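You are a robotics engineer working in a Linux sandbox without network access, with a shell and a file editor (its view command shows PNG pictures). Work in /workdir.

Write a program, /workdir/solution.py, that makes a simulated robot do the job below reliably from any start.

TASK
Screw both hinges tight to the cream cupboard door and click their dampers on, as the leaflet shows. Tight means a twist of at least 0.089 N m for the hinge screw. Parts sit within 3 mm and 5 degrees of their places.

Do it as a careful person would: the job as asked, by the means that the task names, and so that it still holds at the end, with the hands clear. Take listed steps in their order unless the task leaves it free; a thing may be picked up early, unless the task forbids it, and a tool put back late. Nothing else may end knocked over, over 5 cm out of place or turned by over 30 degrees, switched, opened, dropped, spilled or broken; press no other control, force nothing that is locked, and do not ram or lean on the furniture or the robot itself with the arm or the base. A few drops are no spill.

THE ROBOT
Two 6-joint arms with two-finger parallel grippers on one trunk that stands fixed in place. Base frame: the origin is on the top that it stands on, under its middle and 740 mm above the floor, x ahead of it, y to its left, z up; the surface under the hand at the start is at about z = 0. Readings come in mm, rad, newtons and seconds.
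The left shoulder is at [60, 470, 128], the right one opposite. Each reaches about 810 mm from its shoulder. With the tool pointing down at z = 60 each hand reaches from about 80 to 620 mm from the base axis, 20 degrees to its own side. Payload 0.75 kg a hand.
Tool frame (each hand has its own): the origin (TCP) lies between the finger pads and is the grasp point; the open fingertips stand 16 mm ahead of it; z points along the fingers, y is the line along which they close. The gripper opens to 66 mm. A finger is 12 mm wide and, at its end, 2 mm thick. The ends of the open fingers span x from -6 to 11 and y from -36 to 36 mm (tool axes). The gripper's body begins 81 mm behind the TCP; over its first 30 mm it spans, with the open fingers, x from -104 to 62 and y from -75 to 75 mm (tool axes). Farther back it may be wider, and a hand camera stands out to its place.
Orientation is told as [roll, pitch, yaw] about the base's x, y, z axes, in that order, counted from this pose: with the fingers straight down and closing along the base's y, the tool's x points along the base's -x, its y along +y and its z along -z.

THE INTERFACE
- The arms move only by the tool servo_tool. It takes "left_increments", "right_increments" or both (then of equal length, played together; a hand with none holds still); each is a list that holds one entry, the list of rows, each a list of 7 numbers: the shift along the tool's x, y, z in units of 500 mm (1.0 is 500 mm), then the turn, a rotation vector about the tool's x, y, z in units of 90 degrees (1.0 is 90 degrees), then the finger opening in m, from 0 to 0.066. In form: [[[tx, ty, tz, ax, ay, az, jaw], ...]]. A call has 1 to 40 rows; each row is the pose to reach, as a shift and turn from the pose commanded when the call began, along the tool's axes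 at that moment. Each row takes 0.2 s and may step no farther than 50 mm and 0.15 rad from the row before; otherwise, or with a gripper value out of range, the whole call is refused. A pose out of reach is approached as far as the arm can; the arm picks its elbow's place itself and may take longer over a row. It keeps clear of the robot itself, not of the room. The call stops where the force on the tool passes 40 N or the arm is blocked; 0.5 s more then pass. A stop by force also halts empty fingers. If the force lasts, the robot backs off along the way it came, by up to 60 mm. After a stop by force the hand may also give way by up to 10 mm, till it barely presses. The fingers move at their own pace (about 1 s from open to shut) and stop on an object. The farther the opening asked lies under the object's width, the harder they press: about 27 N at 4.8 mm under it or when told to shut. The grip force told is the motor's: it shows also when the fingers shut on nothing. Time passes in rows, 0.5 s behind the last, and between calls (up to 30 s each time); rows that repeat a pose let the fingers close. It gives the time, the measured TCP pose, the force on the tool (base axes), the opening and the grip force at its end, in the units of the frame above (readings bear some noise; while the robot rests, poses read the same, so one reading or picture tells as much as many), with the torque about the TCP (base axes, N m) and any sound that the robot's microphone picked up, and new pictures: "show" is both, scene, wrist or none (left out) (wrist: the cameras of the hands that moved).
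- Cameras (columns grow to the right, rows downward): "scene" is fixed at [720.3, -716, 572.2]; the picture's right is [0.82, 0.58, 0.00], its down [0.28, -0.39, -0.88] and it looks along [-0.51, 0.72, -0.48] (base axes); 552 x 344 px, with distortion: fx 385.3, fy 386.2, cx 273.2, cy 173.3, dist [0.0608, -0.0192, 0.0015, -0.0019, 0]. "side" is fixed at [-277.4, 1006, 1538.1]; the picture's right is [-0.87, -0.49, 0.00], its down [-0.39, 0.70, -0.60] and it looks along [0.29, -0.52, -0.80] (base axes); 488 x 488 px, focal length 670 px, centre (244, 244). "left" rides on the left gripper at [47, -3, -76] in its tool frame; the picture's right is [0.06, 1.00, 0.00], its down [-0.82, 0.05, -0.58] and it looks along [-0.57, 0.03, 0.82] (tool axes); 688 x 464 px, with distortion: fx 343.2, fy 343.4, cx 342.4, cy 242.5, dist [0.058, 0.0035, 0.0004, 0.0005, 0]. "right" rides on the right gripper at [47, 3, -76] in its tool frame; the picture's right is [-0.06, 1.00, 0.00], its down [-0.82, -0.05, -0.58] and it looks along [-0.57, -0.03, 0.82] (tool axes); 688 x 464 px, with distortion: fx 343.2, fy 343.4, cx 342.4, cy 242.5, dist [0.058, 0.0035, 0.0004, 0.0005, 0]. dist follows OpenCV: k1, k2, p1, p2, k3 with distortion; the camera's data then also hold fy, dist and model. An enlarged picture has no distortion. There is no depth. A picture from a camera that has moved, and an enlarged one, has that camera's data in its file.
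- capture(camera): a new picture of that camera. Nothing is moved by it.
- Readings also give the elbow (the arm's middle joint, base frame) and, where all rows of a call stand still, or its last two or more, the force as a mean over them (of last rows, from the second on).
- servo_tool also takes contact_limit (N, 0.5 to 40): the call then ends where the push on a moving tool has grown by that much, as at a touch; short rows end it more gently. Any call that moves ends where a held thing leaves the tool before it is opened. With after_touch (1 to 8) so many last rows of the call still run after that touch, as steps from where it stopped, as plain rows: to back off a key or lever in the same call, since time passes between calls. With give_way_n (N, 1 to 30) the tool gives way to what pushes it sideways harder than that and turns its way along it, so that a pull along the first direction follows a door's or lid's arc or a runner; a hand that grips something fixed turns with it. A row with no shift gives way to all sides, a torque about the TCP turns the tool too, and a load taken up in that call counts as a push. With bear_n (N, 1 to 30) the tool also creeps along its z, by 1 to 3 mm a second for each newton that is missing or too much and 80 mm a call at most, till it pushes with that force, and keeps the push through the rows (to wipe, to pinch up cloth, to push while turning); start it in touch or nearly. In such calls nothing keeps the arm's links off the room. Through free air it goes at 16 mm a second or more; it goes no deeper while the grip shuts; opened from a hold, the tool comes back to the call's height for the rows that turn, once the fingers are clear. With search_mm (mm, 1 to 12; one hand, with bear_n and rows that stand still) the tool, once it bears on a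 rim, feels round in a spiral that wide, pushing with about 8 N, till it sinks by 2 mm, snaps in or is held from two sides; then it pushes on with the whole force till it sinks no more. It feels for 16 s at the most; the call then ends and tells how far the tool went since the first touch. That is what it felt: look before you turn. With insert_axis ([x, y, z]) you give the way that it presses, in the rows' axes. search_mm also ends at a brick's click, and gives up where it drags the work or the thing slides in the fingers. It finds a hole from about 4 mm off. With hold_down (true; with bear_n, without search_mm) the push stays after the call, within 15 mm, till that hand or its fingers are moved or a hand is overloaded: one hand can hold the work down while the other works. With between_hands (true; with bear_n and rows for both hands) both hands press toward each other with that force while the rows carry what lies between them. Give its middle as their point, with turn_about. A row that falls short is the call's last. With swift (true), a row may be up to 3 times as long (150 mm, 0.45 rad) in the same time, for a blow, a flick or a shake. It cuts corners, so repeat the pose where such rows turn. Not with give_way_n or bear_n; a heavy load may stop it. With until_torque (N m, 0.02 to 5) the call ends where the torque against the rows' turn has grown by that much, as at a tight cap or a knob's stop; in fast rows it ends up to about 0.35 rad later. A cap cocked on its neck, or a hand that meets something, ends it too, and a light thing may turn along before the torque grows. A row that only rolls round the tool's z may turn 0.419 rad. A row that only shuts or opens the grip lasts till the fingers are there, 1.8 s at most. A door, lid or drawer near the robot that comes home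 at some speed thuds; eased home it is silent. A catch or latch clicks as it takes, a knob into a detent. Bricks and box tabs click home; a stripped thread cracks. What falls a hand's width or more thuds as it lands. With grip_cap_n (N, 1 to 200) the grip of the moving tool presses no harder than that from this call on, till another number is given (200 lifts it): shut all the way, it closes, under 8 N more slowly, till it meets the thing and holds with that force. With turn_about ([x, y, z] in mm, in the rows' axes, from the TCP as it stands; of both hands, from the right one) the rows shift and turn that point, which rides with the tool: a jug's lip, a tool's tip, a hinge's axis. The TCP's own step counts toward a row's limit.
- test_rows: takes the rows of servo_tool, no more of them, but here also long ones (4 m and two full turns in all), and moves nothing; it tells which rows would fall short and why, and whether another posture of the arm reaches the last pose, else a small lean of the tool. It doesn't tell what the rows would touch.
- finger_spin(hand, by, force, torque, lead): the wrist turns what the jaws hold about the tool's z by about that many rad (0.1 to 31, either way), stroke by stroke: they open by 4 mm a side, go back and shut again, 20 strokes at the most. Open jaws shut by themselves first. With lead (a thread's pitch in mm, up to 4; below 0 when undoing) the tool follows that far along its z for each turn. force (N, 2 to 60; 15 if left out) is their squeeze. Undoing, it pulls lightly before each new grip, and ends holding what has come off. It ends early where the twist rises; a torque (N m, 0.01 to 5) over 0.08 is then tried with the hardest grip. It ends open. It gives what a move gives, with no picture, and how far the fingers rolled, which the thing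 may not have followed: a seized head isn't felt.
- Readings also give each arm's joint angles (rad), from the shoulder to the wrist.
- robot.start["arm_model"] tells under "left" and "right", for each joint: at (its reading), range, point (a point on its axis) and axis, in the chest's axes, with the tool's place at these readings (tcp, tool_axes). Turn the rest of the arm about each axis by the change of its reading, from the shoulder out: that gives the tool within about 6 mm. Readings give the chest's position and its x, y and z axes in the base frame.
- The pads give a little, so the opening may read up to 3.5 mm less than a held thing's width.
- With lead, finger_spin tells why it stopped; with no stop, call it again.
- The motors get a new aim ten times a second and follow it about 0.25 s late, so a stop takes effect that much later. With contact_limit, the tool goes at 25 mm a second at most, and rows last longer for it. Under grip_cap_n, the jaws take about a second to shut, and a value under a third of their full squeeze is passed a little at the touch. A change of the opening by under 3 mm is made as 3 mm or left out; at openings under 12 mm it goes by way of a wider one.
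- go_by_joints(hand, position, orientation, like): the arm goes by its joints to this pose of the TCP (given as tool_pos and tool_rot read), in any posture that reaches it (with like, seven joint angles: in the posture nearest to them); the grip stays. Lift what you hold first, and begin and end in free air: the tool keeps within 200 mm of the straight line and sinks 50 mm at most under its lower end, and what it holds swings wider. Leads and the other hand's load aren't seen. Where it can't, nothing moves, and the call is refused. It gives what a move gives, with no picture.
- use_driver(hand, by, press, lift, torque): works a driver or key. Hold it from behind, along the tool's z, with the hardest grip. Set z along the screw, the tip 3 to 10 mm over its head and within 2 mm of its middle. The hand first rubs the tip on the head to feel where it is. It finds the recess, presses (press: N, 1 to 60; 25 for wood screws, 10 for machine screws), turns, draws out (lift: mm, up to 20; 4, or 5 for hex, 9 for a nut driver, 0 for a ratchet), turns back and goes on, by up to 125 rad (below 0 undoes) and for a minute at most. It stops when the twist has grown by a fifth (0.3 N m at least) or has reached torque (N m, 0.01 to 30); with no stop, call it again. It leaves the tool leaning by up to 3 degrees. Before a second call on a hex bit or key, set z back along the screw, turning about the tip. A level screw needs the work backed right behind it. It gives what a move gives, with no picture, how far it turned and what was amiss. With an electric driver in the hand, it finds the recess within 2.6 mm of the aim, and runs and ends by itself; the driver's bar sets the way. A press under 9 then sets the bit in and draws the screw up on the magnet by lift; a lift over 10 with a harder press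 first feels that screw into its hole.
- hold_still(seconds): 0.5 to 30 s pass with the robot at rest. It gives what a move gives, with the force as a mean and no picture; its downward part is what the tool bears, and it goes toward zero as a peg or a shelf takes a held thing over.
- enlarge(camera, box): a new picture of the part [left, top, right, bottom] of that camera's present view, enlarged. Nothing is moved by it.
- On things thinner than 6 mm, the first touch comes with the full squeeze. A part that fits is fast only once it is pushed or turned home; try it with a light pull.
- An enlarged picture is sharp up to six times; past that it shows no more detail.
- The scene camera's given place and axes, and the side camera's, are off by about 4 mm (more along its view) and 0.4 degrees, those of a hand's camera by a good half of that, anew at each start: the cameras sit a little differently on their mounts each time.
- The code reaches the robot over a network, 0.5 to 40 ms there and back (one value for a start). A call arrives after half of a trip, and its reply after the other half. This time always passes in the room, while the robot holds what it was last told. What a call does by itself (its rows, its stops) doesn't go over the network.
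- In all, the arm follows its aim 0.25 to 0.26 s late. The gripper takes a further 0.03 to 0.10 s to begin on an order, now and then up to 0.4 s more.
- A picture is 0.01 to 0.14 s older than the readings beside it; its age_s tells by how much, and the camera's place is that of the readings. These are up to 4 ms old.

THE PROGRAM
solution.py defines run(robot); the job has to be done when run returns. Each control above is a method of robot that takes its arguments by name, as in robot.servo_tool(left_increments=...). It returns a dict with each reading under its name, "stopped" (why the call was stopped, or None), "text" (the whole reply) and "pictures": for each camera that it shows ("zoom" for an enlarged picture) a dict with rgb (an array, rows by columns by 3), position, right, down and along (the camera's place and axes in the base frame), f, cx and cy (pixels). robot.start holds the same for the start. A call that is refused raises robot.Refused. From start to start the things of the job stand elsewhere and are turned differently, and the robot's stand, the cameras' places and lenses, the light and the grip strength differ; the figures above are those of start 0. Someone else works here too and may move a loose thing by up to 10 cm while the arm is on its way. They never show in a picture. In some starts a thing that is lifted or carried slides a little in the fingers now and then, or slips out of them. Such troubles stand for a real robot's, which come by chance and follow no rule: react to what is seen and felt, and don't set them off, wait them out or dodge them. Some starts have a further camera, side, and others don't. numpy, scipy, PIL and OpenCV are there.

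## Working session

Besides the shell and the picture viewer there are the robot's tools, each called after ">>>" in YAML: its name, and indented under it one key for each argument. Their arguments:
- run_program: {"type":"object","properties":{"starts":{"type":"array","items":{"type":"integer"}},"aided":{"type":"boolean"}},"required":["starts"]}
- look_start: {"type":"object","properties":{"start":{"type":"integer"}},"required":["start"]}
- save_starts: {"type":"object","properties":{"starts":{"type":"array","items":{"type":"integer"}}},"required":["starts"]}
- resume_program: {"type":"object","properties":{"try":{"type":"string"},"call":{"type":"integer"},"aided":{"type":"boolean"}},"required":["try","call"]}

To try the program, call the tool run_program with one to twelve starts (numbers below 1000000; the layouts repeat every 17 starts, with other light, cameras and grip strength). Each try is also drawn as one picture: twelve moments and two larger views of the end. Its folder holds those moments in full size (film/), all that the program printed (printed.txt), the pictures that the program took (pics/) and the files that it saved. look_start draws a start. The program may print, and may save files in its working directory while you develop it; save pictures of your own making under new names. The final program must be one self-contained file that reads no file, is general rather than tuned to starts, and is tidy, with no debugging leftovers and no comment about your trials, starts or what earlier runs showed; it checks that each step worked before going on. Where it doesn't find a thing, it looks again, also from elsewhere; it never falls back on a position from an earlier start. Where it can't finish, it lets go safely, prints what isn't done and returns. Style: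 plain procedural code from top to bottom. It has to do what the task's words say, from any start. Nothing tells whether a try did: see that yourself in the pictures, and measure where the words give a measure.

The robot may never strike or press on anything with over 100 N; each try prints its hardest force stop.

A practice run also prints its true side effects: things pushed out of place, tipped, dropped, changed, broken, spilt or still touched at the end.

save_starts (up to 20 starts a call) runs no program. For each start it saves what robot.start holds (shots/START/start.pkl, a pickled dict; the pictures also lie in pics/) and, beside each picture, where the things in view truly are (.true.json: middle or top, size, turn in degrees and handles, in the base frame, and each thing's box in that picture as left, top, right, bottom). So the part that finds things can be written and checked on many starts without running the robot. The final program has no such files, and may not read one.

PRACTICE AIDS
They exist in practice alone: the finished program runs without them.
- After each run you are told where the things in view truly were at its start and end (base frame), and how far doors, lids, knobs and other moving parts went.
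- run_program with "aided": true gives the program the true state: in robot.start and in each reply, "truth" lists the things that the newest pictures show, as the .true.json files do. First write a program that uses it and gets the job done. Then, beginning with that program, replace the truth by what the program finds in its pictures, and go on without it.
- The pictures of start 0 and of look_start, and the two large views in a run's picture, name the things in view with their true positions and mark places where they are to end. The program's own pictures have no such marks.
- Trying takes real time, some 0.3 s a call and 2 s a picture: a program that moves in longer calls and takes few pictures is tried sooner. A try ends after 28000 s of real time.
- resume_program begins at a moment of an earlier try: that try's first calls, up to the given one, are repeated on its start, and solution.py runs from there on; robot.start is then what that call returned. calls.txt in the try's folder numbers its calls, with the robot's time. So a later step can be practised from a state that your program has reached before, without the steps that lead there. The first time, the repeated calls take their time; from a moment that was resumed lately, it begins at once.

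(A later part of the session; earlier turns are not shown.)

```bash
cd /workdir && cat src/e_room.py src/f_survey.py
```

```text
# ---------------------------------------------------------------- a height map of the bench, and routes over it

CELL = 3.0
CORNER = np.array([-450.0, -720.0, 0.0])
CELLS = grid(np.arange(270), np.arange(480), [0]).reshape(270, 480, 3) * CELL + CORNER
FLOOR = np.where(np.all(abs(CELLS[..., :2]) < DOOR_HALF, -1), DOOR_TOP, 0.0)
LOW = 32.0          # no loose part or batten is higher
TALL = 275.0        # nothing on the bench is higher
PARKED = {1: np.array([0, -0.49, 1.68, 0, 1.65, 0]), -1: np.array([0, -0.7, 2.3, 0, -0.45, 0])}


def cell_of(points):
    index = np.round((np.asarray(points)[..., :2] - CORNER[:2]) / CELL).astype(int)
    return np.clip(index[..., 0], 0, FLOOR.shape[0] - 1), np.clip(index[..., 1], 0, FLOOR.shape[1] - 1)


def disc(centre, radius):
    return norm(CELLS[..., :2] - np.asarray(centre)[:2], axis=-1) < radius


def widened(heights, margin):
    size = 2 * int(round(margin / CELL)) + 1
    return cv2.dilate(heights.astype(np.float32), cv2.getStructuringElement(cv2.MORPH_ELLIPSE, (size, size)))


def footprint(points, margin):
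    mask = np.zeros(FLOOR.shape, np.uint8)
    cv2.fillConvexPoly(mask, cv2.convexHull(np.column_stack(cell_of(points)[::-1]).astype(np.int32)), 1)
    return widened(mask, margin) > 0


def update_heights(job):
    job['heights'] = np.maximum(job['tall'], FLOOR + LOW * job['occupied'])
    job['padded'] = widened(job['heights'], 15)
    job['roomy'] = np.maximum(job['padded'], LOW) + 8
    job['snug'] = np.maximum(job['heights'], LOW) + 3


def shell(x0, x1, y0, y1, z0, z1, spacing=16):
    """Points on the faces of a box."""
    points = grid(*[np.linspace(a, b, int((b - a) / spacing) + 2) for a, b in ((x0, x1), (y0, y1), (z0, z1))])
    return points[np.any((points == [x0, y0, z0]) | (points == [x1, y1, z1]), axis=1)]


HAND_POINTS = np.vstack([shell(-25, 25, -75, 75, -97, -72), shell(41, 62, -12, 12, -93, -70),
                         shell(-118, -40, -23, 23, -136, -92), shell(-36, 36, -36, 36, -235, -100, 30)])


def body_points(arm, q):
    """Points on the hand, on what it holds and, last, on the forearm, when the motors read q."""
    corners = np.hstack([finger_points(arm['jaw'] or arm['width'], sign).reshape(4, 4, 3) for sign in (-1, 1)])
    fingers = [a + (b - a) * t for a, b in zip(corners, corners[1:]) for t in np.arange(5) / 5]
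    load = [] if arm['load'] is None else [apply(arm['held'], arm['load']['hull'])]
    elbow, wrist, tool, _ = chain(arm['side'], q + arm['offset'])
    forearm = np.linspace(wrist, elbow, 8)[:, None] + 36 * grid([-1, 1], [-1, 1], [-1])
    return apply(arm['base'], np.vstack([apply(tool, np.vstack([HAND_POINTS] + fingers + load)), forearm.reshape(-1, 3)]))


def shoulder_of(arm):
    return apply(arm['base'], SHOULDER[arm['side']])


def other_arm(job, arm):
    return job['arms']['left' if arm['side'] == 'right' else 'right']


def is_clear(arm, q, heights, others=None):
    """Whether the arm keeps over these heights, and away from its own shoulder and from some other points."""
    points = body_points(arm, q)
    if np.any(points[:, 2] < heights[cell_of(points)]):
        return False
    upper_arm = apply(arm['base'], np.linspace(SHOULDER[arm['side']] - UP * 100, chain(arm['side'], q)[0], 12))
    return cdist(points[:-32:2], upper_arm).min() > 62 and (others is None or cdist(points[::3], others).min() > 45)


def other_points(job, arm):
    other = other_arm(job, arm)
    return body_points(other, other['q'])[::2]


def lifted(arm, q, height):
    """The joints with the hand raised: straight up if it can be, else by the shoulder alone."""
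    tool = tool_at(arm, q)
    straight = joints_for(arm, shifted(tool, UP * height))
    if within_range(straight) and abs(straight - q).max() < 1.2:
        return straight
    return q - np.array([0, height / max(norm((tool[:3, 3] - shoulder_of(arm))[:2]), 250), 0, 0, 0, 0])


def route(job, arm, goal, heights):
    """The stops of a low way over these heights to the goal's joint readings, or None."""
    others = other_points(job, arm)

    def open_leg(start, end):
        count = int(abs(end - start).max() / 0.04) + 1
        steps = sorted(np.arange(count + 1) / count, key=lambda t: abs(t - 0.5))
        return all(is_clear(arm, start + (end - start) * t, heights, others) for t in steps)

    if not is_clear(arm, goal, FLOOR - 9, others):
        return None
    ends = [[up for up in (lifted(arm, q, height) for height in (0, 15, 30, 55, 90, 140, 200, 280))
             if within_range(up, 0.0) and open_leg(up, up)] for q in (arm['q'], goal)]
    pairs = sorted(itertools.product(*map(enumerate, ends)), key=lambda pair: pair[0][0] + pair[1][0])
    drawn_back = [np.r_[q[0], PARKED[arm['bent']][1:]] for q in (arm['q'], (arm['q'] + goal) / 2, goal)]
    for via in ([], drawn_back[1:2], drawn_back[::2]):
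        for (_, up), (_, over) in pairs:
            stops = [up] + via + [over]
            if all(open_leg(a, b) for a, b in zip(stops, stops[1:])):
                stops = [arm['q']] + stops + [goal]
                return [b for a, b in zip(stops, stops[1:]) if abs(b - a).max() > 1e-4]
    return None


def travel(robot, job, arm, goal):
    """Takes the arm to these joint readings; the other one makes way. False if there is no way or it was stopped."""
    if not arm['synced']:
        synchronise(robot, arm)
    stops, other = route(job, arm, goal, job['roomy']), other_arm(job, arm)
    if stops is None and other['load'] is None:
        way_out = route(job, other, PARKED[other['bent']], job['roomy'])
        if way_out and swing(robot, other, way_out):
            stops = route(job, arm, goal, job['roomy'])
    if stops is None:
        stops = route(job, arm, goal, job['snug'])
    return stops is not None and (not stops or swing(robot, arm, stops))


def park(robot, job, arm):
    return abs(arm['q'] - PARKED[arm['bent']]).max() < 0.1 or travel(robot, job, arm, PARKED[arm['bent']])


def effort(arm, q):
    return abs(q - arm['q']) @ [2, 2, 1.5, 1, 1, 0.6]


def leaned(yaw, toward, angle):
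    """A tool rotation with the fingers swung from straight down toward a heading."""
    return turn(np.cross(-UP, level(toward)) * angle) @ attitude(yaw)


def aimed(arm, target, rotation, distance, slant):
    """The tool pose that puts the camera this far from a target, on a line of sight that slants from the fingers."""
    sight = np.array([-np.sin(slant), 0, np.cos(slant)])
    return pose(target - rotation @ (sight * distance + arm['mount'][:3, 3]), rotation)


def viewpoints(job, arm, tools):
    """The joint readings of those tool poses that the arm can take with room to spare."""
    others = other_points(job, arm)
    for tool in tools:
        q = joints_for(arm, tool)
        if within_range(q, 0.1) and is_clear(arm, q, job['roomy'], others):
            yield q


def in_sight(job, eye, target):
    """Whether no tall thing and no fitted part comes between an eye and a target."""
    line = np.linspace(eye, target + direction(eye - target) * 8, 80)
    return np.all(line[:, 2] > job['tall'][cell_of(line)])


def watch_posts(job, arm, target, distances, tilts, headings=np.arange(36) * np.pi / 18):
    """Joint readings from which the camera sees a target, each with its line of sight.

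    The line takes one of the headings; its length and its tilt from the vertical lie within the given ranges.
    """
    random, others, posts = job['random'], other_points(job, arm), []
    for _ in range(2500):
        rotation = leaned(random.uniform(-np.pi, np.pi), random.choice(headings), random.uniform(*tilts))
        sight, distance, slant = rotation[:, 2], random.uniform(*distances), random.uniform(0.25, 0.8)
        q = joints_for(arm, aimed(arm, target, rotation @ about_y(slant), distance, slant))
        if (within_range(q, 0.1) and in_sight(job, target - sight * distance, target) and is_clear(arm, q, job['roomy'], others)
                and cdist(target - np.outer(np.arange(50, distance, 8), sight), others).min() > 22):
            posts.append((q, sight))
        if len(posts) > 40:
            break
    return posts
# ---------------------------------------------------------------- getting to know the arms and the bench

SPARSE = (slice(2, None, 5), slice(2, None, 5))
COLOUR_HEIGHTS = {'metal': 5.0, 'orange': 12.0, 'green': 170.0, 'yellow': 150.0}


def chroma(picture):
    """For each pixel how much redder than green and how much greener than blue it is."""
    red, green, blue = np.log(blurred(picture['rgb'], 0.9) + 6).transpose(2, 0, 1)
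    return np.dstack([red - green, green - blue])


def in_view(robot, arm, tool, points):
    """Which points the camera sees past the open fingers with the tool at this pose."""
    camera = tool @ arm['mount']
    pixels = project(robot.start['pictures'][arm['side']], points, camera)
    return ((points - camera[:3, 3]) @ camera[:3, 2] > 40) & (sample(arm['open view'], pixels) > 0.5)


def view_door(robot, arm):
    """Adds the present view of the door to the arm's calibration."""
    picture = look(robot, arm)
    found = locate_camera(picture, len(arm['views']) < 4)
    if found is not None:
        arm['views'].append((arm['q'], *found))
        calibrate(arm)
        face = project(picture, grid(np.linspace(-70, 100, 12), np.linspace(-150, 150, 12), [DOOR_TOP]), found[0])
        arm['creams'].append(np.median(sample(chroma(picture), face[sample(picture['free'], face) > 0.5]), axis=0))


def calibrate_arm(robot, job, arm, count, distances, steepest):
    """Looks at the door from postures that differ as much as they can."""
    random, rim, tools = job['random'], door_edges()[0], []
    for _ in range(2500):
        target = np.array([random.uniform(-130, 0), random.uniform(-130, 130), DOOR_TOP])
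        rotation = leaned(*random.uniform(-np.pi, np.pi, 2), random.uniform(0, steepest))
        tools.append(aimed(arm, target, rotation, random.uniform(*distances), random.uniform(0.1, 0.7)))
    tools = (tool for tool in tools if tool[2, 3] > 70 and in_view(robot, arm, tool, BORES).any()
             and in_view(robot, arm, tool, rim).mean() > 0.45)
    choices, visited = list(itertools.islice(viewpoints(job, arm, tools), 120)), [view[0] for view in arm['views']]
    wanted = len(arm['views']) + count
    for _ in range(2 * count):
        if not choices or len(arm['views']) >= wanted:
            break
        novelty = [min([norm((q - old) * [3, 2, 1.5, 1.5, 1.5, 0.5]) for old in visited] + [9]) - 0.1 * effort(arm, q)
                   for q in choices]
        visited.append(choices.pop(np.argmax(novelty)))
        if travel(robot, job, arm, visited[-1]):
            view_door(robot, arm)


def meet_door(robot, job):
    """Finds the door, which sets the work frame, and gets a first calibration of both arms from high up."""
    arms = list(job['arms'].values())
    for arm in arms:
        arm['open view'] = dress(robot.start['pictures'][arm['side']], arm)['free']
        swing(robot, arm, [lifted(arm, arm['q'], max(330 - tool_now(arm)[2, 3], 15))])
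        synchronise(robot, arm)
        swing(robot, arm, [PARKED[1]])
    for arm in arms:
        for waist in -np.sign(SHOULDER[arm['side']][1]) * np.array([1.0, 0.7, 1.3]):
            place = SHOULDER[arm['side']] * [1, 1, 0] + level(waist) * 410 + UP * 330
            swing(robot, arm, [joints_for(arm, pose(place, attitude(0.8 * waist, -0.05)))])
            door = find_door(look(robot, arm))
            if door is not None:
                break
        swing(robot, arm, [PARKED[1]])
        if door is None:
            return False
        arm['first base'] = inverse(door)
    for arm in arms:
        arm['base'] = arm['first base']
    for arm in arms:
        calibrate_arm(robot, job, arm, 6, (380, 520), 0.7)
        park(robot, job, arm)
    return all(len(arm['views']) >= 3 for arm in arms)


def colour_masks(arm, picture):
    """The pixels that show bare table or door, and those of each colour of the things."""
    red, yellow = (chroma(picture) - np.median(arm['creams'], axis=0)).transpose(2, 0, 1)
    pixels = grid(*map(np.arange, red.shape), [0])[:, 1::-1]
    on_door = np.all(abs(on_plane(picture, pixels, DOOR_TOP)[:, :2]) < DOOR_HALF, axis=1).reshape(red.shape)
    bright = blurred(picture['rgb'][..., 1], 0.9) > 0.82 * cv2.medianBlur(picture['rgb'][..., 1].copy(), 31)
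    cream = (np.hypot(red, 0.7 * yellow) < 0.06) & bright
    yellow = yellow - np.median(np.r_[yellow[(red > 0.14) & (red < 0.42)], 0])        # now counted from the table's
    grey = red < np.maximum(cv2.medianBlur(np.clip(500 * red, 0, 255).astype(np.uint8), 31) / 500 - 0.05, 0.06)
    return {'bare': np.where(on_door, cream, ~grey & (red < 0.45) & (yellow < 0.03 + 0.1 * red)),
            'metal': grey & (red < 0.2) & (yellow < np.where(bright & on_door, 0.01, 0.04)),
            'orange': (red > 0.22) & (yellow > 0.17) & (yellow < 1.5 * red + 0.05),
            'green': (red < -0.15) & (yellow > 0.4 * red + 0.11), 'yellow': (red > 0) & (yellow > 0.3 + 0.7 * red)}


def note_picture(job, arm, picture):
    """Clears the cells of the map that the picture shows bare, and counts the colours over the others."""
    masks, eye = colour_masks(arm, picture), picture['pose'][:3, 3]

    def distances(mask, height):
        """For each cell how far it lies from the mask's edge, inside of it, as a share of the likely error."""
        points = CELLS + np.maximum(FLOOR, height)[..., None] * UP
        pixels, depth = project(picture, points), (points - eye) @ picture['pose'][:3, 2]
        inside = sample(cv2.distanceTransform(mask.astype(np.uint8), cv2.DIST_L2, 3), pixels)
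        seen = (sample(picture['free'], pixels) > 0.9) & (depth > 40) & (norm((CELLS - eye)[..., :2], axis=-1) < 1.3 * eye[2])
        return inside * depth / picture['f'] / (2 + 0.005 * abs(depth)), seen

    inside, seen = distances(masks['bare'] & (picture['free'] > 0.5), 2.0)
    job['occupied'] &= ~(seen & (inside > 1))
    job['sightings'] += seen
    for colour, height in COLOUR_HEIGHTS.items():
        outside, seen = distances(~masks[colour], height)
        job['votes'][colour] += seen * np.where(outside < 1, 1, -1)
    update_heights(job)


def survey(robot, job, arm, wanted):
    """Takes pictures till the wanted cells of the map are known to be bare or have been seen three times."""
    if not wanted.any():
        return
    arm['jaw'] = 66.0
    random, points = job['random'], CELLS[SPARSE]
    tools = (aimed(arm, target, leaned(*random.uniform(-np.pi, np.pi, 2), random.uniform(0, 0.6)),
                   random.uniform(290, 480), random.uniform(0.1, 0.6)) for target in random.choice(CELLS[wanted], 1500))
    choices = list(itertools.islice(viewpoints(job, arm, tools), 200))
    covers = [in_view(robot, arm, tool, points) & (norm((points - tool[:3, 3])[..., :2], axis=-1) < tool[2, 3] + 30)
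              for tool in (tool_at(arm, q) for q in choices)]
    for _ in range(14):
        need = (wanted * job['occupied'] * np.maximum(1 - job['sightings'] / 3, 0) ** 1.5)[SPARSE]
        gains = [need[cells].sum() / (1 + 0.06 * effort(arm, q)) for q, cells in zip(choices, covers)]
        if max(gains, default=0) < 0.005 * wanted[SPARSE].sum() + 1:
            break
        covers.pop(np.argmax(gains))
        if travel(robot, job, arm, choices.pop(np.argmax(gains))):
            note_picture(job, arm, look(robot, arm))


def survey_again(robot, job, wanted):
    """Forgets what lay on these cells, and has each arm look at those on its side."""
    wanted = wanted & job['bench']
    job['occupied'] |= wanted
    job['tried'] &= ~wanted
    for counts in [job['sightings'], *job['votes'].values()]:
        counts[wanted] = 0
    update_heights(job)
    for arm in job['arms'].values():
        other = other_arm(job, arm)
        nearer = norm(CELLS - shoulder_of(arm), axis=-1) < norm(CELLS - shoulder_of(other), axis=-1) + 80
        if (nearer & wanted & job['occupied'] & (job['sightings'] < 2)).sum() > 200 and park(robot, job, other):
            survey(robot, job, arm, wanted & nearer)


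def strongest(weights, size):
    """Where a patch of this size holds the most weight, and its mean weight."""
    score = cv2.blur(weights.astype(np.float32), (int(size / CELL) | 1,) * 2)
    return CELLS[np.unravel_index(score.argmax(), score.shape)], score.max()


def map_tall_things(job):
    """Takes wide things for tall ones, save for the arms' own feet and the tool block."""
    occupied = job['occupied'] & (FLOOR == 0)
    wide = occupied & (widened(widened(~occupied, 36) == 0, 48) > 0)
    job['tall'] = TALL * wide
    for arm in job['arms'].values():
        job['tall'][disc(shoulder_of(arm), 190)] = 0
        job['tall'][disc(shoulder_of(arm), 70)] = 200
        job['tall'][disc(arm['base'][:3, 3], 60)] = 1000
        job['bench'] &= ~disc(shoulder_of(arm), 120)
    green, seen = strongest(job['votes']['green'] * occupied, 30)
    yellow, also_seen = strongest(job['votes']['yellow'] * occupied * disc(green, 130), 18)
    if seen > 0.5 and also_seen > 0.5:
        block = shifted(pose(rotation=about_z(heading(yellow - green))), (green + yellow) / 2)
        cells = footprint(apply(block, grid([-95, 95], [-35, 35], [0])), 6)
        job['tall'] = np.where(cells, BLOCK_TOP + 2, job['tall'] * (widened(cells, 45) == 0))
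        job['tall'][disc(yellow, 26)] = 200
        job['tall'][disc(green, 38)] = 230
    door_rims = (widened(FLOOR, 10) > 0) & (widened(FLOOR == 0, 10) > 0) | disc(BORES[0], 31) | disc(BORES[1], 31)
    job['occupied'] &= ~door_rims
    job['bench'] &= (job['tall'] == 0) & ~door_rims
    update_heights(job)


def new_job(robot):
    job = dict(arms={side: new_arm(side, robot.start) for side in ('left', 'right')}, random=np.random.default_rng(1),
               tall=np.full(FLOOR.shape, TALL), occupied=np.ones(FLOOR.shape, bool), sightings=np.zeros(FLOOR.shape),
               tried=np.zeros(FLOOR.shape, bool), votes={colour: np.zeros(FLOOR.shape) for colour in COLOUR_HEIGHTS})
    update_heights(job)
    return job


def get_ready(robot, job):
    """Calibrates the arms and maps the bench."""
    if not meet_door(robot, job):
        return False
    left, right = job['arms'].values()
    ahead, aside, _ = np.moveaxis(apply(inverse(left['base']), CELLS), -1, 0)
    job['bench'] = ((ahead > 30) & (ahead < 720) & (abs(aside) < 620)
                    & (disc(shoulder_of(left), 680) | disc(shoulder_of(right), 680) | (FLOOR > 0)))
    survey_again(robot, job, job['bench'])
    map_tall_things(job)
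    for arm in (right, left):
        park(robot, job, other_arm(job, arm))
        calibrate_arm(robot, job, arm, 9, (170, 300), 0.85)
    return True
```

```bash
cd /workdir && cat src/g_find.py src/h_handle.py
```

```text
# ---------------------------------------------------------------- the kinds of parts, and finding them

LYING_SCREW = about_y(np.radians(-81))


def screw_grip(pitch):
    """The tool's pose on the head of a lying screw, with the fingertips just on the table."""
    return pose([0, 0, 1.4], LYING_SCREW.T @ attitude(np.pi, pitch)) @ pose([-1, 0, -11.8 - 2.6 * abs(pitch)])


def side_grips(point, pitches):
    return [pose(point, attitude(yaw, pitch)) for pitch in pitches for yaw in (np.pi, 0)]


def probes(*radii):
    """The offsets at which a place is tried, the likeliest first."""
    return np.vstack([np.zeros((1, 3))] + [ring([0, 0, 0], radius, 6)[0][[0, 3, 1, 4, 2, 5]] for radius in radii])


def slips(pivot, pitches, skews=(0,)):
    """The ways in which a part may have turned in the fingers, about its own axes."""
    return [swivelled(pose(), pivot, turn([skew, pitch, 0])) for pitch in pitches for skew in skews]


def kind_of_part(**traits):
    return dict(traits, hull=np.vstack([shell(*box) for box in traits['boxes']]))


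# For each kind: its shape and how it rests; the grain of its fit; its grips, the best first; its width in the fingers and
# their opening; how it may shift in them; how far over its place it is lined up, and how exactly.
HINGE = kind_of_part(
    name='hinge', model=hinge_model, colour='metal', size=108, patch=60, grain=2.0,
    boxes=[(-18, 19, -32, 32, -2, 0), (-16, 16, -16, 16, -14, -2), (-88, -9, -8, 8, 2, HINGE_ARM_TOP)],
    rests=[pose([0, 0, 17], about_y(-0.21)), pose([0, 0, 14])], wobble=[2, 0.05, 0.08],
    grips=side_grips([-35, 0, 17], (0, 0.3, -0.3, 0.55, -0.55)), width=16.2, opening=38, touch=0,
    slips=slips([-35, 0, 7], (0, -0.12, 0.12, -0.25, 0.25)), slack=[3, 0.6, 3, 0.015, 0.1, 0.015],
    nose=[0, 0, -14], turns=[0], lead_in=14, accuracy=0.6)
SCREW = kind_of_part(
    name='screw', model=screw_model, colour='metal', size=20, patch=15, grain=0.6,
    boxes=[(-4, 4, -4, 4, -SCREW_LENGTH, HEAD_HEIGHT)],
    rests=[pose([0, 0, 4.4], LYING_SCREW)], wobble=[0.4, 0.08, 0.08],
    grips=[screw_grip(pitch) for pitch in (0.61, 0.66, 0.56, 0.3, 0, -0.3)], width=7.9, opening=20, touch=3,
    slips=slips([0, 0, 2], (0, -0.2, 0.2), (0, -0.08, 0.08, -0.16, 0.16, -0.24, 0.24)), slack=[0.7, 0.7, 0.5, 0.1, 0.08, 0.1],
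    nose=[0, 0, -SCREW_LENGTH], turns=np.arange(36) * np.pi / 18, lead_in=9.5, accuracy=0.3)
DAMPER = kind_of_part(
    name='damper', model=damper_model, colour='orange', size=56, patch=27, grain=1.2,
    boxes=[(-21, 34, -11, 11, 0, DAMPER_TOP)], rests=[pose()], wobble=[0.8, 0.02, 0.02],
    grips=side_grips([0, 0, 21], (0, 0.25, -0.25, 0.5, -0.5)), width=22.3, opening=42, touch=0,
    slips=slips([0, 0, 11], (0, -0.12, 0.12, -0.25, 0.25)), slack=[3, 0.6, 2, 0.015, 0.08, 0.015],
    nose=[0, 0, 0], turns=[0], lead_in=10, accuracy=0.5)


def resting(place, yaw, rest):
    return pose(place * [1, 1, 0] + UP * FLOOR[cell_of(place)], about_z(yaw)) @ rest


def middle_of(kind, frame):
    return apply(frame, (kind['hull'].min(0) + kind['hull'].max(0)) / 2)


def lying_spread(kind):
    return [5, 5, *kind['wobble'], 0.15]


def hint(job, kind):
    """The likeliest place on the map for a loose part of this kind that has not been tried, or None."""
    seen = np.clip(job['votes'][kind['colour']] / 2, 0, 1) * job['occupied'] * job['bench']
    size = int(kind['patch'] / CELL) | 1
    alone = 1 - cv2.blur(job['occupied'].astype(np.float32), (3 * size, 3 * size))
    score = cv2.blur(seen.astype(np.float32), (size, size)) * alone * ~job['tried']
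    return CELLS[np.unravel_index(score.argmax(), score.shape)] if score.max() > 0.08 else None


def inspect(robot, job, kind, place, radius):
    """Looks from above for a part that lies within a radius of a place. Gives its pose, or None."""
    target = resting(place, 0, pose([0, 0, 8]))[:3, 3]
    near = 140 + kind['size'] + radius / 2
    frames = [resting(place, yaw, rest) for yaw in np.arange(0, 2 * np.pi, 6 * kind['grain'] / kind['size']) for rest in kind['rests']]
    for arm in sorted(job['arms'].values(), key=lambda arm: norm(shoulder_of(arm) - target)):
        arm['jaw'] = 66.0
        set_calibration(arm, arm['fit'])
        park(robot, job, other_arm(job, arm))
        posts = watch_posts(job, arm, target, (near, near + 30), (0, 0.3)) or watch_posts(job, arm, target, (near, near + 90), (0, 0.7))
        if posts and travel(robot, job, arm, min((q for q, _ in posts), key=lambda q: effort(arm, q))):
            picture = zoom(robot, arm, target, radius + 0.7 * kind['size'])
            return match(picture, kind['model'], frames, radius, kind['grain'], lying_spread(kind), lying=True)
    return None


def find_part(robot, job, kind):
    """The pose of a loose part of this kind. The bench is surveyed anew when the map's hints run out."""
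    for attempt in range(3):
        if attempt:
            survey_again(robot, job, job['bench'])
        for _ in range(8):
            place = hint(job, kind)
            if place is None:
                break
            job['tried'] |= disc(place, kind['patch'])
            frame = inspect(robot, job, kind, place, 8 + 0.4 * kind['size'])
            if frame is not None and job['bench'][cell_of(apply(frame, kind['hull']))].any():
                return frame
    return None


def mark(job, kind, frame, there):
    """Enters a loose part in the map, or wipes its colour from it."""
    cells = footprint(apply(frame, kind['hull']), 5 if there else 12)
    job['votes'][kind['colour']][cells] = 3 * there
    job['occupied'] |= cells & there
    update_heights(job)


def mark_fitted(job, kind, frame):
    for box in kind['boxes']:
        corners = apply(frame, shell(*box))
        job['tall'] = np.maximum(job['tall'], footprint(corners, 3) * corners[:, 2].max())
    cells = footprint(apply(frame, kind['hull']), 6)
    job['occupied'] &= ~cells
    job['bench'] &= ~cells
    update_heights(job)
# ---------------------------------------------------------------- choosing grips

APPROACH = 40.0         # the height over a grip from which a hand looks at it


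def crowding(job, arm, tool, jaw):
    """How awkward this pose is for the hand, by its joints and the things about; infinite if it can't be taken."""
    q, raised = joints_for(arm, tool), joints_for(arm, shifted(tool, UP * APPROACH))
    if not (within_range(q, 0.09) and within_range(raised, 0.06)) or abs(q - raised).max() > 0.6:
        return np.inf
    hand = dict(arm, jaw=jaw, load=None)
    points = body_points(hand, q)
    finger_ends = norm(points - tool[:3, 3], axis=1) < jaw / 2 + 25
    depths = job['heights'][cell_of(points)] - points[:, 2]
    if depths[~finger_ends].max() > -3 or not is_clear(hand, q, np.maximum(job['tall'], FLOOR) - 3):
        return np.inf
    near_misses = np.clip(job['padded'][cell_of(points)] + 6 - points[:, 2], 0, 10)[~finger_ends]
    limits = np.r_[q - LOWEST, HIGHEST - q, abs(q[4]) - 0.2]
    return (0.01 * np.maximum(depths[finger_ends], 0).sum() + 0.02 * near_misses.sum() + 20 * np.maximum(0.3 - limits, 0).sum()
            + sum(6 * np.exp(-(norm(q - failure) / 0.25) ** 2) for failure in arm['failures']))


def best_place(job, arm, kind, grip, slot):
    """The cost and pose of the easiest way in which the arm can set a part into a slot with this grip."""
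    ways = [(np.inf, None)]
    for place in (slot @ pose(rotation=about_z(angle)) for angle in kind['turns']):
        eye = apply(place @ grip, arm['mount'][:3, 3]) + UP * kind['lead_in']
        if kind is not SCREW or in_sight(job, eye, apply(slot, SCREW_HOLE)):
            toward_other = direction((eye - place[:3, 3])[:2]) @ direction((shoulder_of(other_arm(job, arm)) - place[:3, 3])[:2])
            ways.append((crowding(job, arm, place @ grip, kind['opening']) + (kind is SCREW) * 10 * max(toward_other - 0.7, 0), place))
    return min(ways, key=lambda way: way[0])


def list_ways(job, kind, slots):
    """For each arm and grip that can fill one of the slots, the earlier the better: cost, arm, grip and slot."""
    ways = []
    for arm, (rank, grip) in itertools.product(job['arms'].values(), enumerate(kind['grips'])):
        costs = [best_place(job, arm, kind, grip, slot)[0] + 0.7 * rank + 10 * order for order, slot in enumerate(slots)]
        if min(costs) < np.inf:
            ways.append((min(costs), arm, grip, int(np.argmin(costs))))
    return ways


def direct_way(job, kind, frame, ways):
    """The cheapest of the ways for a part that lies at this pose."""
    ways = [(cost + crowding(job, arm, frame @ grip, kind['opening']), arm, grip, slot) for cost, arm, grip, slot in ways]
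    return min([(np.inf, None, None, None)] + ways, key=lambda way: way[0])


def relay_way(job, kind, frame, takers, ways):
    """Cost, arm, grip and a free spot where one of the takers can lay the part down so that it can be fitted from there."""
    free = job['bench'] & (widened(job['occupied'] | ~job['bench'], 18 + kind['size'] / 10) == 0)
    cells, best = CELLS[free], (np.inf, None, None, None)
    nearness = np.exp(-norm(cells - middle_of(kind, frame), axis=1) / (3 * kind['size'] + 60))
    found = 0
    for place in job['random'].choice(cells, 1500, p=nearness / nearness.sum()) if len(cells) and takers else []:
        spot = resting(place, job['random'].uniform(-np.pi, np.pi), kind['rests'][0])
        if not free[cell_of(apply(spot, kind['hull']))].all():
            continue
        cost = direct_way(job, kind, spot, ways)[0] + norm((spot - frame)[:3, 3]) / 100 + FLOOR[cell_of(place)] / 9
        for first_cost, arm, grip in takers if cost < np.inf else []:
            total = cost + first_cost + crowding(job, arm, spot @ grip, kind['opening'])
            best = min(best, (total, arm, grip, spot), key=lambda way: way[0])
        found += cost < np.inf and best[0] < np.inf
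        if found > 40:
            break
    return best


def choose_way(job, kind, frame, ways):
    """The arm and grip for a loose part, and the slot that it goes to; no slot if it has to be laid down first."""
    cost, arm, grip, index = direct_way(job, kind, frame, ways)
    if cost < min([way[0] for way in ways] + [np.inf]) + 6:
        return arm, grip, index
    takers = [(crowding(job, taker, frame @ hold, kind['opening']) + 0.3 * rank, taker, hold)
              for taker in job['arms'].values() for rank, hold in enumerate(kind['grips'])]
    relay = relay_way(job, kind, frame, [taker for taker in takers if taker[0] < np.inf], ways)
    return (arm, grip, index) if cost <= relay[0] + 1 else (relay[1], relay[2], None)


# ---------------------------------------------------------------- picking up and laying down


def holding(arm):
    return arm['load'] is not None and abs(arm['width'] - arm['load']['width']) < 1.5 + 0.08 * arm['load']['width']


def load_now(arm):
    return tool_now(arm) @ arm['held']


def find_load(picture, arm, model):
    """Measures in a picture of the hand's own camera how the load sits in the fingers. False if it doesn't show."""
    kind, frame = arm['load'], load_now(arm)
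    if kind is SCREW and picture is not None:
        picture = roughened(picture, frame[:3, 3])
    found = match(picture, model, [frame @ slip for slip in kind['slips']], 6, 0.5 * kind['grain'], kind['slack'], tool_now(arm)[:3, :3])
    if found is not None:
        arm['held'] = inverse(tool_now(arm)) @ (aligned(found[:3, 3], found[:3, 2], tool_now(arm)) if kind is SCREW else found)
    return found is not None


def check_grip(robot, arm):
    kind = arm['load']
    return holding(arm) and find_load(zoom(robot, arm, middle_of(kind, load_now(arm)), 0.55 * kind['size'] + 4), arm, kind['model'])


def let_go(robot, arm, height=APPROACH):
    """Opens the fingers without a jerk and takes the hand up and away."""
    opening, arm['load'], arm['weight'] = arm['load']['opening'], None, 0.0
    relax(robot, arm)
    set_jaw(robot, arm, opening)
    rise(robot, arm, height, 8)
    set_jaw(robot, arm, 66)


def approach(robot, job, arm, kind, frame, grip):
    """Takes the open hand over a part that was seen at this pose. Gives its pose as seen from there, or None."""
    arm['jaw'] = 66.0
    set_calibration(arm, arm['fit'])
    if not travel(robot, job, arm, joints_for(arm, shifted(frame @ grip, UP * APPROACH))):
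        return None
    middle = middle_of(kind, frame)
    frames = [swivelled(pose(), middle, about_z(step * 6 * kind['grain'] / kind['size'])) @ frame for step in range(-4, 5)]
    return match(zoom(robot, arm, middle, 0.55 * kind['size'] + 12), kind['model'], frames, 12, 0.7 * kind['grain'], lying_spread(kind), lying=True)


def pick(robot, job, arm, kind, frame, grip):
    """Takes up the part under the hand. False if the grip fails."""
    arm['jaw'], above = kind['opening'], 6 + kind['lead_in'] / 2
    plunge = hover(robot, arm, shifted(frame @ grip, UP * above), [0, 0, 12], 0.4 + kind['accuracy'], above + kind['touch'])
    arm['load'], arm['held'] = kind, inverse(grip)
    if plunge and play(robot, arm, plunge):
        set_jaw(robot, arm, 0)
    if not holding(arm):
        let_go(robot, arm)
        return False
    mark(job, kind, frame, False)
    rise(robot, arm, 28, 6)
    check_grip(robot, arm)
    return True


def carry(robot, job, arm, place):
    """Takes the load to a pose and measures its grip there."""
    return holding(arm) and travel(robot, job, arm, joints_for(arm, place @ inverse(arm['held']))) and check_grip(robot, arm)


def lay_down(robot, job, arm, ways):
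    """Lays the load on a free spot from which it can be fitted. Gives its pose there, or None if it was lost."""
    kind, spot = arm['load'], None
    for _ in range(4):
        if holding(arm):
            spot = relay_way(job, kind, load_now(arm), [(0, arm, inverse(arm['held']))], ways)[3]
        if spot is not None and holding(arm):
            carry(robot, job, arm, shifted(spot, UP * 25))
            if norm(gap(spot, load_now(arm))[:2]) < 20 + 0.2 * kind['size']:
                break
        spot = None
    if holding(arm):
        if spot is None or not within_range(joints_for(arm, spot @ inverse(arm['held'])), 0.0):
            points = body_points(arm, arm['q'])
            spot = shifted(load_now(arm), -UP * (points[:, 2] - np.maximum(FLOOR, job['tall'])[cell_of(points)]).min())
        slide(robot, arm, shifted(spot @ inverse(arm['held']), -UP * 2.5), 6)
    placed = holding(arm)
    let_go(robot, arm, APPROACH if placed else 5)
    if placed:
        mark(job, kind, spot, True)
    return spot if placed else None


# ---------------------------------------------------------------- fitting parts

SCREW_HOLE = np.array([0, 0, -9.8])         # the hole in the flange, from under the head of a screw that stands in it


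def line_up(robot, arm, place, depth):
    """Holds the load's nose right over where it is at this place. Gives the aims that take it that much deeper, or None."""
    kind = arm['load']
    goal = shifted(place, UP * kind['lead_in']) @ inverse(arm['held'])
    return hover(robot, arm, goal, apply(arm['held'], kind['nose']), kind['accuracy'], kind['lead_in'] + depth)


def nose_miss(arm, place):
    return apply(load_now(arm), arm['load']['nose']) - apply(place, arm['load']['nose'])


def set_in(robot, job, arm, slot, play_left):
    """Lowers the load into a slot, a little off the middle if it stays out by more than some play. The fingers stay shut."""
    kind = arm['load']
    if best_place(job, arm, kind, inverse(arm['held']), slot)[0] == np.inf or not carry(robot, job, arm, shifted(slot, UP * 30)):
        return False
    for offset in probes(1.3):
        for _ in range(3):
            if crowding(job, arm, slot @ inverse(arm['held']), kind['opening']) == np.inf:
                return False
            plunge, before = line_up(robot, arm, shifted(slot, offset), 3.5), nose_miss(arm, slot)
            if not plunge or not check_grip(robot, arm):
                return False
            if norm(nose_miss(arm, slot) - before) < 2 * kind['accuracy']:
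                break
        play(robot, arm, plunge)
        if holding(arm) and nose_miss(arm, slot)[2] < play_left:
            return True
        rise(robot, arm, kind['lead_in'], 5)
        if not check_grip(robot, arm):
            return False
    return False


def seen_near(robot, arm, kind, slot):
    """The pose of a part at or near its slot, as the hand over it sees it, or None."""
    picture = zoom(robot, arm, middle_of(kind, slot), 0.55 * kind['size'] + 10)
    return match(picture, kind['model'], [slot], 6, 0.6 * kind['grain'], [2, 2, 2, 0.06, 0.06, 0.06])


def is_in(frame, slot):
    return frame is not None and norm(gap(slot, frame)[:3]) < 3 and norm(gap(slot, frame)[3:]) < 0.07


def fit_hinge(robot, job, arm, slot):
    """Sets the held hinge into its bore and lets go. True if it then lies flat in it."""
    if not set_in(robot, job, arm, slot, 2.5):
        return False
    let_go(robot, arm)
    return is_in(seen_near(robot, arm, HINGE, slot), slot)


def post_watcher(robot, job, watcher, target, first_eye):
    """Takes a hand to where its camera sees a target from low down, across the line of sight of a first eye."""
    first = heading(target - first_eye)
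    set_calibration(watcher, watcher['fit'])
    posts = watch_posts(job, watcher, target, (160, 280), (0.7, 1.2), first + np.outer([-1, 1], np.arange(0.7, 2.5, 0.1)).ravel())
    posts.sort(key=lambda post: 0.02 * effort(watcher, post[0]) + 0.5 * abs(post[1][2]) - abs(np.sin(heading(post[1]) - first)))
    return any(travel(robot, job, watcher, q) for q, _ in posts[:4])


def sight_screw(robot, arm, watcher, hole):
    """Measures the held screw against its hole in the pictures of both hands. False if one of them fails to show them."""
    own, side = (zoom(robot, viewer, hole[:3, 3] + UP * 9, 19) for viewer in (arm, watcher))
    if not (register(own, arm, screw_hole_model, hole, 4, 0.3) and find_load(own, arm, screw_model)
            and register(side, watcher, screw_hole_model, hole, 4, 0.3)):
        return False
    frame, side = load_now(arm), without_fingers(roughened(side, hole[:3, 3]), arm)
    frames = [swivelled(frame, [0, 0, -8], about_y(pitch)) for pitch in np.arange(-4, 5) * 0.08]
    again = match(side, shank_model, frames, 5, 0.3, [1, 1, 1, 0.05, 0.05, 0.05])
    if again is not None:
        arm['held'] = inverse(tool_now(arm)) @ placed_by_two_views(own, frame, side, again, -SCREW_LENGTH)
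    return again is not None


def push_screw_in(robot, job, arm, watcher, place):
    """Lines the held screw up with its hole and pushes it in. False if the hand has to go about it in another way."""
    hole, watching = pose(apply(place, SCREW_HOLE)), False
    for attempt in range(10):
        if not holding(arm) or crowding(job, arm, place @ inverse(arm['held']), SCREW['opening']) == np.inf:
            break
        plunge = line_up(robot, arm, place, 3)
        watching = plunge and (watching or post_watcher(robot, job, watcher, hole[:3, 3], camera_now(arm)[:3, 3]))
        if not watching:
            break
        watching = sight_screw(robot, arm, watcher, hole)
        if watching and norm(nose_miss(arm, place)[:2]) < 0.45 + 0.05 * attempt and load_now(arm)[2, 2] > np.cos(0.1):
            play(robot, arm, plunge)
            if holding(arm) and find_load(zoom(robot, arm, place[:3, 3], 15), arm, started_model):
                miss = gap(load_now(arm), place)
                if miss[2] < 1.4 and norm(miss[:2]) < 2:
                    return True
            rise(robot, arm, SCREW['lead_in'] + 3, 5)
            check_grip(robot, arm)
    rise(robot, arm, 12, 5)
    return False


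def start_screw(robot, job, arm, slot):
    """Stands the held screw in its hole while the other hand watches, and lets go. True if it stays standing."""
    watcher = other_arm(job, arm)
    for _ in range(3):
        cost, place = best_place(job, arm, SCREW, inverse(arm['held']), slot)
        if cost == np.inf or not holding(arm):
            break
        if (park(robot, job, watcher) and carry(robot, job, arm, shifted(place, UP * 25))
                and push_screw_in(robot, job, arm, watcher, place)):
            let_go(robot, arm)
            picture = zoom(robot, watcher, slot[:3, 3], 15)
            frame = match(picture and roughened(picture, slot[:3, 3]), started_model, [slot], 3, 0.3, [1, 1, 1, 0.1, 0.1, 0.1])
            return frame is not None and frame[2, 2] > np.cos(0.2)
        arm['failures'].append(joints_for(arm, place @ inverse(arm['held'])))
    return False


def press_till_snap(robot, arm, point, forces):
    """Pushes a point of the tool down harder and harder till something is heard to snap in."""
    aim = arm['aim']
    for force in forces:
        if 'snap' in arm['heard'] or not play(robot, arm, [aim + strain(arm, arm['q'], -UP * f, point) for f in (force - 2, force, force)]):
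            break
    return 'snap' in arm['heard']


def click_damper_on(robot, job, arm, slot):
    arm['heard'] = ''
    if not set_in(robot, job, arm, slot, 6):
        return False
    press_till_snap(robot, arm, apply(arm['held'], DAMPER['nose']), (6, 10, 14, 18))
    let_go(robot, arm)
    return is_in(seen_near(robot, arm, DAMPER, slot), slot)


def find_again(robot, job, kind, place):
    """The pose of a part that was last known to be near this place. Without it, the map is renewed round the place."""
    frame = inspect(robot, job, kind, place, 16 + 0.4 * kind['size'])
    if frame is None:
        survey_again(robot, job, disc(place, 130 + kind['size'] / 2))
    return frame


def install(robot, job, kind, slots, fit):
    """Fills the slots with loose parts of a kind. Gives the slots that stay empty."""
    slots, frame = list(slots), None
    job['tried'][:] = False
    for _ in range(7 * len(slots) + 6):
        frame = find_part(robot, job, kind) if slots and frame is None else frame
        if frame is None:
            break
        ways = list_ways(job, kind, slots)
        arm, grip, index = choose_way(job, kind, frame, ways)
        if arm is None:
            frame = None
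            continue
        park(robot, job, other_arm(job, arm))
        seen = approach(robot, job, arm, kind, frame, grip)
        if seen is not None and crowding(job, arm, seen @ grip, kind['opening']) == np.inf:
            frame = seen
        elif seen is None or not pick(robot, job, arm, kind, seen, grip):
            arm['failures'].append(joints_for(arm, frame @ grip))
            frame = find_again(robot, job, kind, middle_of(kind, frame))
        elif index is not None and fit(robot, job, arm, slots[index]):
            mark_fitted(job, kind, slots.pop(index))
            frame = None
        else:
            frame = lay_down(robot, job, arm, ways) if arm['load'] else None
            if frame is None:
                frame = find_again(robot, job, kind, middle_of(kind, load_now(arm)))
    return slots
```

```bash
cd /workdir && cat dev.py head.py m.py m_full.py build.sh ed.py cards.py; ls runs
```

```text
# ---- dev only
import pickle, time, os
np.set_printoptions(precision=2,suppress=True,linewidth=200)
LOG=[]; PICS=[]
class Spy:
    def __init__(s,robot,n=0): s.r=robot; s.start=robot.start; s.Refused=robot.Refused; s.n=n; s.truth=robot.start.get('truth'); s.t=robot.start.get('time')
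    def __getattr__(s,name):
        def f(**k):
            s.n+=1
            r=getattr(s.r,name)(**k)
            if 'time' in r: s.t=r['time']
            LOG.append((s.n,name,k,{a:b for a,b in r.items() if a not in('pictures',)}))
            return r
        return f
def keep(robot,tag,p,**k):
    if p is not None: PICS.append(dict(p,tag=tag,n=robot.n,free=p['free'].astype(np.uint8),**k))
    return p
def save(robot,name,state):
    pickle.dump((robot.n,state,{k:{a:b for a,b in v.items()} for k,v in robot.start['pictures'].items()}),open(f'{name}.pkl','wb')); print('saved',name,'call',robot.n,'t',robot.t)
def load(robot,path):
    n,state,pics=pickle.load(open('/workdir/'+path,'rb')); robot.n=n; robot.start=dict(robot.start,pictures=pics); return state
def dump():
    pickle.dump(LOG,open('log.pkl','wb')); pickle.dump(PICS,open('pics.pkl','wb'))
def say(robot,arm,tag='',goal=None,point=(0,0,16)):
    r=arm['reply']; h=arm['side']; t=tool_now(arm)
    print(robot.n,tag,h[0],'p',apply(t,point),'' if goal is None else 'miss %s %s'%(apply(t,point)-apply(goal,point),np.degrees(gap(t,goal)[3:])),'F',r[h+'_ft_force'],'w',r[h+'_grip_width'],r[h+'_gripper_force'],r['stopped'] or '')
rad=np.radians

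def spy_on(robot):
    """keeps every hand picture, tagged by its caller"""
    import sys
    g=globals(); dress0=g['dress']
    def dress1(p,arm):
        out=dict(dress0(p,arm),n=robot.n)
        PICS.append(dict(out,rgb=cv2.imencode('.jpg',out['rgb'],[cv2.IMWRITE_JPEG_QUALITY,97,cv2.IMWRITE_JPEG_SAMPLING_FACTOR,cv2.IMWRITE_JPEG_SAMPLING_FACTOR_444])[1],free=np.packbits(out['free']>0.5),tag=sys._getframe(2).f_code.co_name,n=robot.n,side=arm['side'],q=arm['q'],width=arm['width'],cream=arm.get('cream'),tool=tool_now(arm)))
        return out
    g['dress']=dress1
def show(v):
    if isinstance(v,np.ndarray) and v.shape==(4,4): return '<%s z%s>'%(v[:3,3].round(1),v[:3,2])
    if isinstance(v,dict): return v.get('name') or v.get('side','job')[0]
    if isinstance(v,(tuple,list)): return '('+' '.join(show(x) for x in v[:5])+')' if len(v)<6 else '[%d]'%len(v)
    if isinstance(v,(float,np.floating)): return '%.2f'%v
    return str(v)
OUT=[]
def note(*a): OUT.append(' '.join(x if isinstance(x,str) else show(x) for x in a))
def trace(robot):
    """logs the main steps to trace.txt"""
    g=globals()
    def wrap_(name,after):
        if name not in g: return
        f=g[name]
        def w(*a,**k):
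            n=robot.n; r=f(*a,**k); x=after(r,*a,**k)
            if x is not None: note('%d-%d'%(n,robot.n),name,*x)
            return r
        g[name]=w
    def fit_note(r,p,model,frames,radius,step,spread,axes,lying):
        for P in PICS[-2:]:
            if P['n']==p.get('n'): P.setdefault('fits',[]).append((model.__name__,r[0],P['pose']@inverse(p['pose'])@r[1],frames[0]))
        return model.__name__,'q',r[0],r[1],'d',gap(r[1],frames[0])[:3] if len(frames)<8 else ''
    wrap_('best_fit',fit_note)
    wrap_('hint',lambda r,j,k:(k,r))
    wrap_('survey_again',lambda r,*a:('',))
    wrap_('travel',lambda r,ro,j,a,q:None if r else ('FAILED',a,q,a['reply']['stopped']))
    wrap_('play',lambda r,ro,a,aims:None if r else ('STOP',a,a['reply']['stopped'],[k for k in a['reply'] if 'reach' in k],apply(tool_now(a),[0,0,16]),a['width']))
    wrap_('hover',lambda r,ro,a,goal,pt,*x:(a,r is not None,'at',apply(tool_now(a),pt),'miss',apply(tool_now(a),pt)-apply(goal,pt)))
    def held(a): return 'held',a['held'][:3,3],'p%.0f'%np.degrees(np.arctan2(-a['held'][0,2],-a['held'][2,2])),'skew%.0f'%np.degrees(a['held'][1,2]),'w',a['width']
    wrap_('find_load',lambda r,p,a,m:(a,r,*held(a),'at',load_now(a)[:3,3]))
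    wrap_('register',lambda r,p,a,*x:(a,r,a['base'][:3,3]-(pose(a['fit'][12:15]*CALIBRATION_SPREAD[12:15],turn(a['fit'][15:]*CALIBRATION_SPREAD[15:]))@a['first base'])[:3,3]))
    wrap_('sight_screw',lambda r,ro,a,w,h:(a,r,*held(a),'tip',apply(load_now(a),[0,0,-15])-h[:3,3],'axis',load_now(a)[:3,2]))
    wrap_('post_watcher',lambda r,ro,j,w,t,e:(w,r,camera_now(w)[:3,3]-t,e-t))
    wrap_('choose_way',lambda r,*a:(r[0],r[2]))
    wrap_('pick',lambda r,ro,j,a,k,f,gr:(a,k,r,f[:3,3],'w',a['width']))
    for nm in ('push_screw_in','start_screw','fit_hinge','click_damper_on','set_in'): wrap_(nm,lambda r,ro,j,a,*x:(a,r,x[-1][:3,3] if nm!='set_in' and hasattr(x[-1],'shape') else '',a['heard']))
    wrap_('relay_way',lambda r,*a:(r[0],r[1],r[3]))
    wrap_('lay_down',lambda r,*a:(r,))
    wrap_('rise',lambda r,ro,a,h,*x:None)
    wrap_('seen_near',lambda r,ro,a,k,s:(None if r is None else gap(r,s),))
    wrap_('install',lambda r,ro,j,k,s,f:(k,'left',len(r),'t',robot.t))
    play0=g['play']
    import sys
    def play1(ro,a,aims):
        r=play0(ro,a,aims); who=sys._getframe(1).f_code.co_name
        if who in ('set_in','push_screw_in','pick','press_till_snap','feed','put_back'):
            note(str(robot.n),'  play in',who,'nose',apply(tool_now(a)@a['held'],a['load']['nose']),'tips',apply(tool_now(a),[0,0,16]),'F',a['reply'][a['side']+'_ft_force'],a['heard'])
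        return r
    g['play']=play1
def upgrade(job,hinges=True):
    for a in job['arms'].values():
        if len(a['fit'])==24: a['fit']=np.delete(a['fit'],range(6,12)); a['failures']=[]; calibrate(a)
    if hinges:
        job['tall'][(job['tall']<40)]=0
        for s in HINGE_SLOTS: mark_fitted(job,HINGE,s)
    update_heights(job); return job
def rekind(job):
    for a in job['arms'].values():
        if a['load']: a['load']=globals()[a['load']['name'].upper()]
def run(robot):
    robot=Spy(robot); spy_on(robot); trace(robot)
    try: main(robot)
    finally: dump(); open('trace.txt','w').write('\n'.join(OUT)+'\n')
HINGE_SLOTS=[pose(b+UP*2.8) for b in BORES[::-1]]
SCREW_SLOTS=[pose(p+UP*12.6) for p in PILOTS]
DAMPER_SLOTS=[h@pose([SOCKET,0,10.8]) for h in HINGE_SLOTS]
HINGE_SLOTS=[pose(b+UP*2.8) for b in BORES[::-1]]
SCREW_SLOTS=[pose(p+UP*12.6) for p in PILOTS]
DAMPER_SLOTS=[h@pose([SOCKET,0,10.8]) for h in HINGE_SLOTS]
def main(robot):
    job=upgrade(load(robot,'runs/041_start16/hinges.pkl'))
    install(robot,job,SCREW,SCREW_SLOTS,start_screw)
    save(robot,'screws',job)
HINGE_SLOTS=[pose(b+UP*2.8) for b in BORES[::-1]]
SCREW_SLOTS=[pose(p+UP*12.6) for p in PILOTS]
DAMPER_SLOTS=[h@pose([SOCKET,0,10.8]) for h in HINGE_SLOTS]
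def main(robot):
    job=new_job(robot)
    print('ready',get_ready(robot,job),[(len(a['views']),round(calibrate(a),2)) for a in job['arms'].values()])
    save(robot,'cal',job)
    if install(robot,job,HINGE,HINGE_SLOTS,fit_hinge): return
    save(robot,'hinges',job)
    if install(robot,job,SCREW,SCREW_SLOTS,start_screw): return
    save(robot,'screws',job)
cd /workdir; cat src/[a-y]_*.py dev.py m.py > solution.py; cat src/[a-y]_*.py dev.py > lib.py; python3 -c "import solution"
def sub(path,old,new,count=1):
    s=open(path).read(); assert old in s,(path,old); open(path,'w').write(s.replace(old,new) if count==0 else s.replace(old,new,count))
def between(path,a,b,new):
    s=open(path).read(); i=s.index(a); j=s.index(b,i) if b else len(s); open(path,'w').write(s[:i]+new+s[j:])
A,B,C,D,R,F,G,H,I,Z=['src/%s.py'%n for n in 'a_geometry b_motion c_door d_parts e_room f_survey g_find h_handle i_driver z_run'.split()]
from viz import *
import sys,re
def cards(run,n0=0,n1=9999,tags=None,model='',w=330,draw=True):
    ims=[]
    for p in pics(run,tags):
        if n0<=p['n']<=n1 and 'fits' in p and re.match(model,p['fits'][0][0]):
            im=p['rgb'].copy(); t=''
            for k,(name,q,F,F0) in enumerate(p['fits']):
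                m=globals()[name]; P=apply(F,m(apply(inverse(F),p['pose'][:3,3]))[0]); t+=' %.2f'%q
                if draw: dots(p,P,((0,255,0),(255,255,0),(0,255,255))[k%3],im,1.1)
            im=cv2.resize(im,None,fx=w/im.shape[1],fy=w/im.shape[1],interpolation=cv2.INTER_AREA)
            cv2.putText(im,'%s %d %s %s'%(run[9:],p['n'],p['tag'][:8],t),(4,14),0,0.5,(255,0,0),1); ims.append(im)
    return ims
if __name__=='__main__':
    # cards.py cols width run:n0-n1:tags ...
    cols,w=int(sys.argv[1]),int(sys.argv[2]); ims=[]
    for a in sys.argv[3:]:
        f=a.split(':'); n=[int(x) for x in f[1].split('-')] if len(f)>1 and f[1] else [0,9999]
        ims+=cards(f[0],n[0],n[-1],f[2].split(',') if len(f)>2 and f[2] else None,f[3] if len(f)>3 else '',w)
    print(len(ims)); sheet(ims[:cols*int(1500/(w*0.68))],cols)
002_start1
003_start1
004_start1
005_start1
005_start2
005_start6
006_start0
006_start11
006_start6
007_start6
007_start7
008_start6
009_start6
010_start6
011_start1
011_start6
012_start6
013_start6
014_start6
015_start6
016_start6
017_start6
018_start6
019_start6
020_start6
021_start6
022_start6
023_start6
024_start6
025_start6
026_start6
027_start6
028_start6
029_start6
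030_start6
031_start6
032_start6
033_start6
034_start6
035_start6
036_start6
037_start6
038_start0
038_start2
039_start0
039_start1
039_start2
039_start4
039_start5
039_start7
041_start0
041_start1
041_start16
041_start2
041_start4
042_start16
043_start16
```

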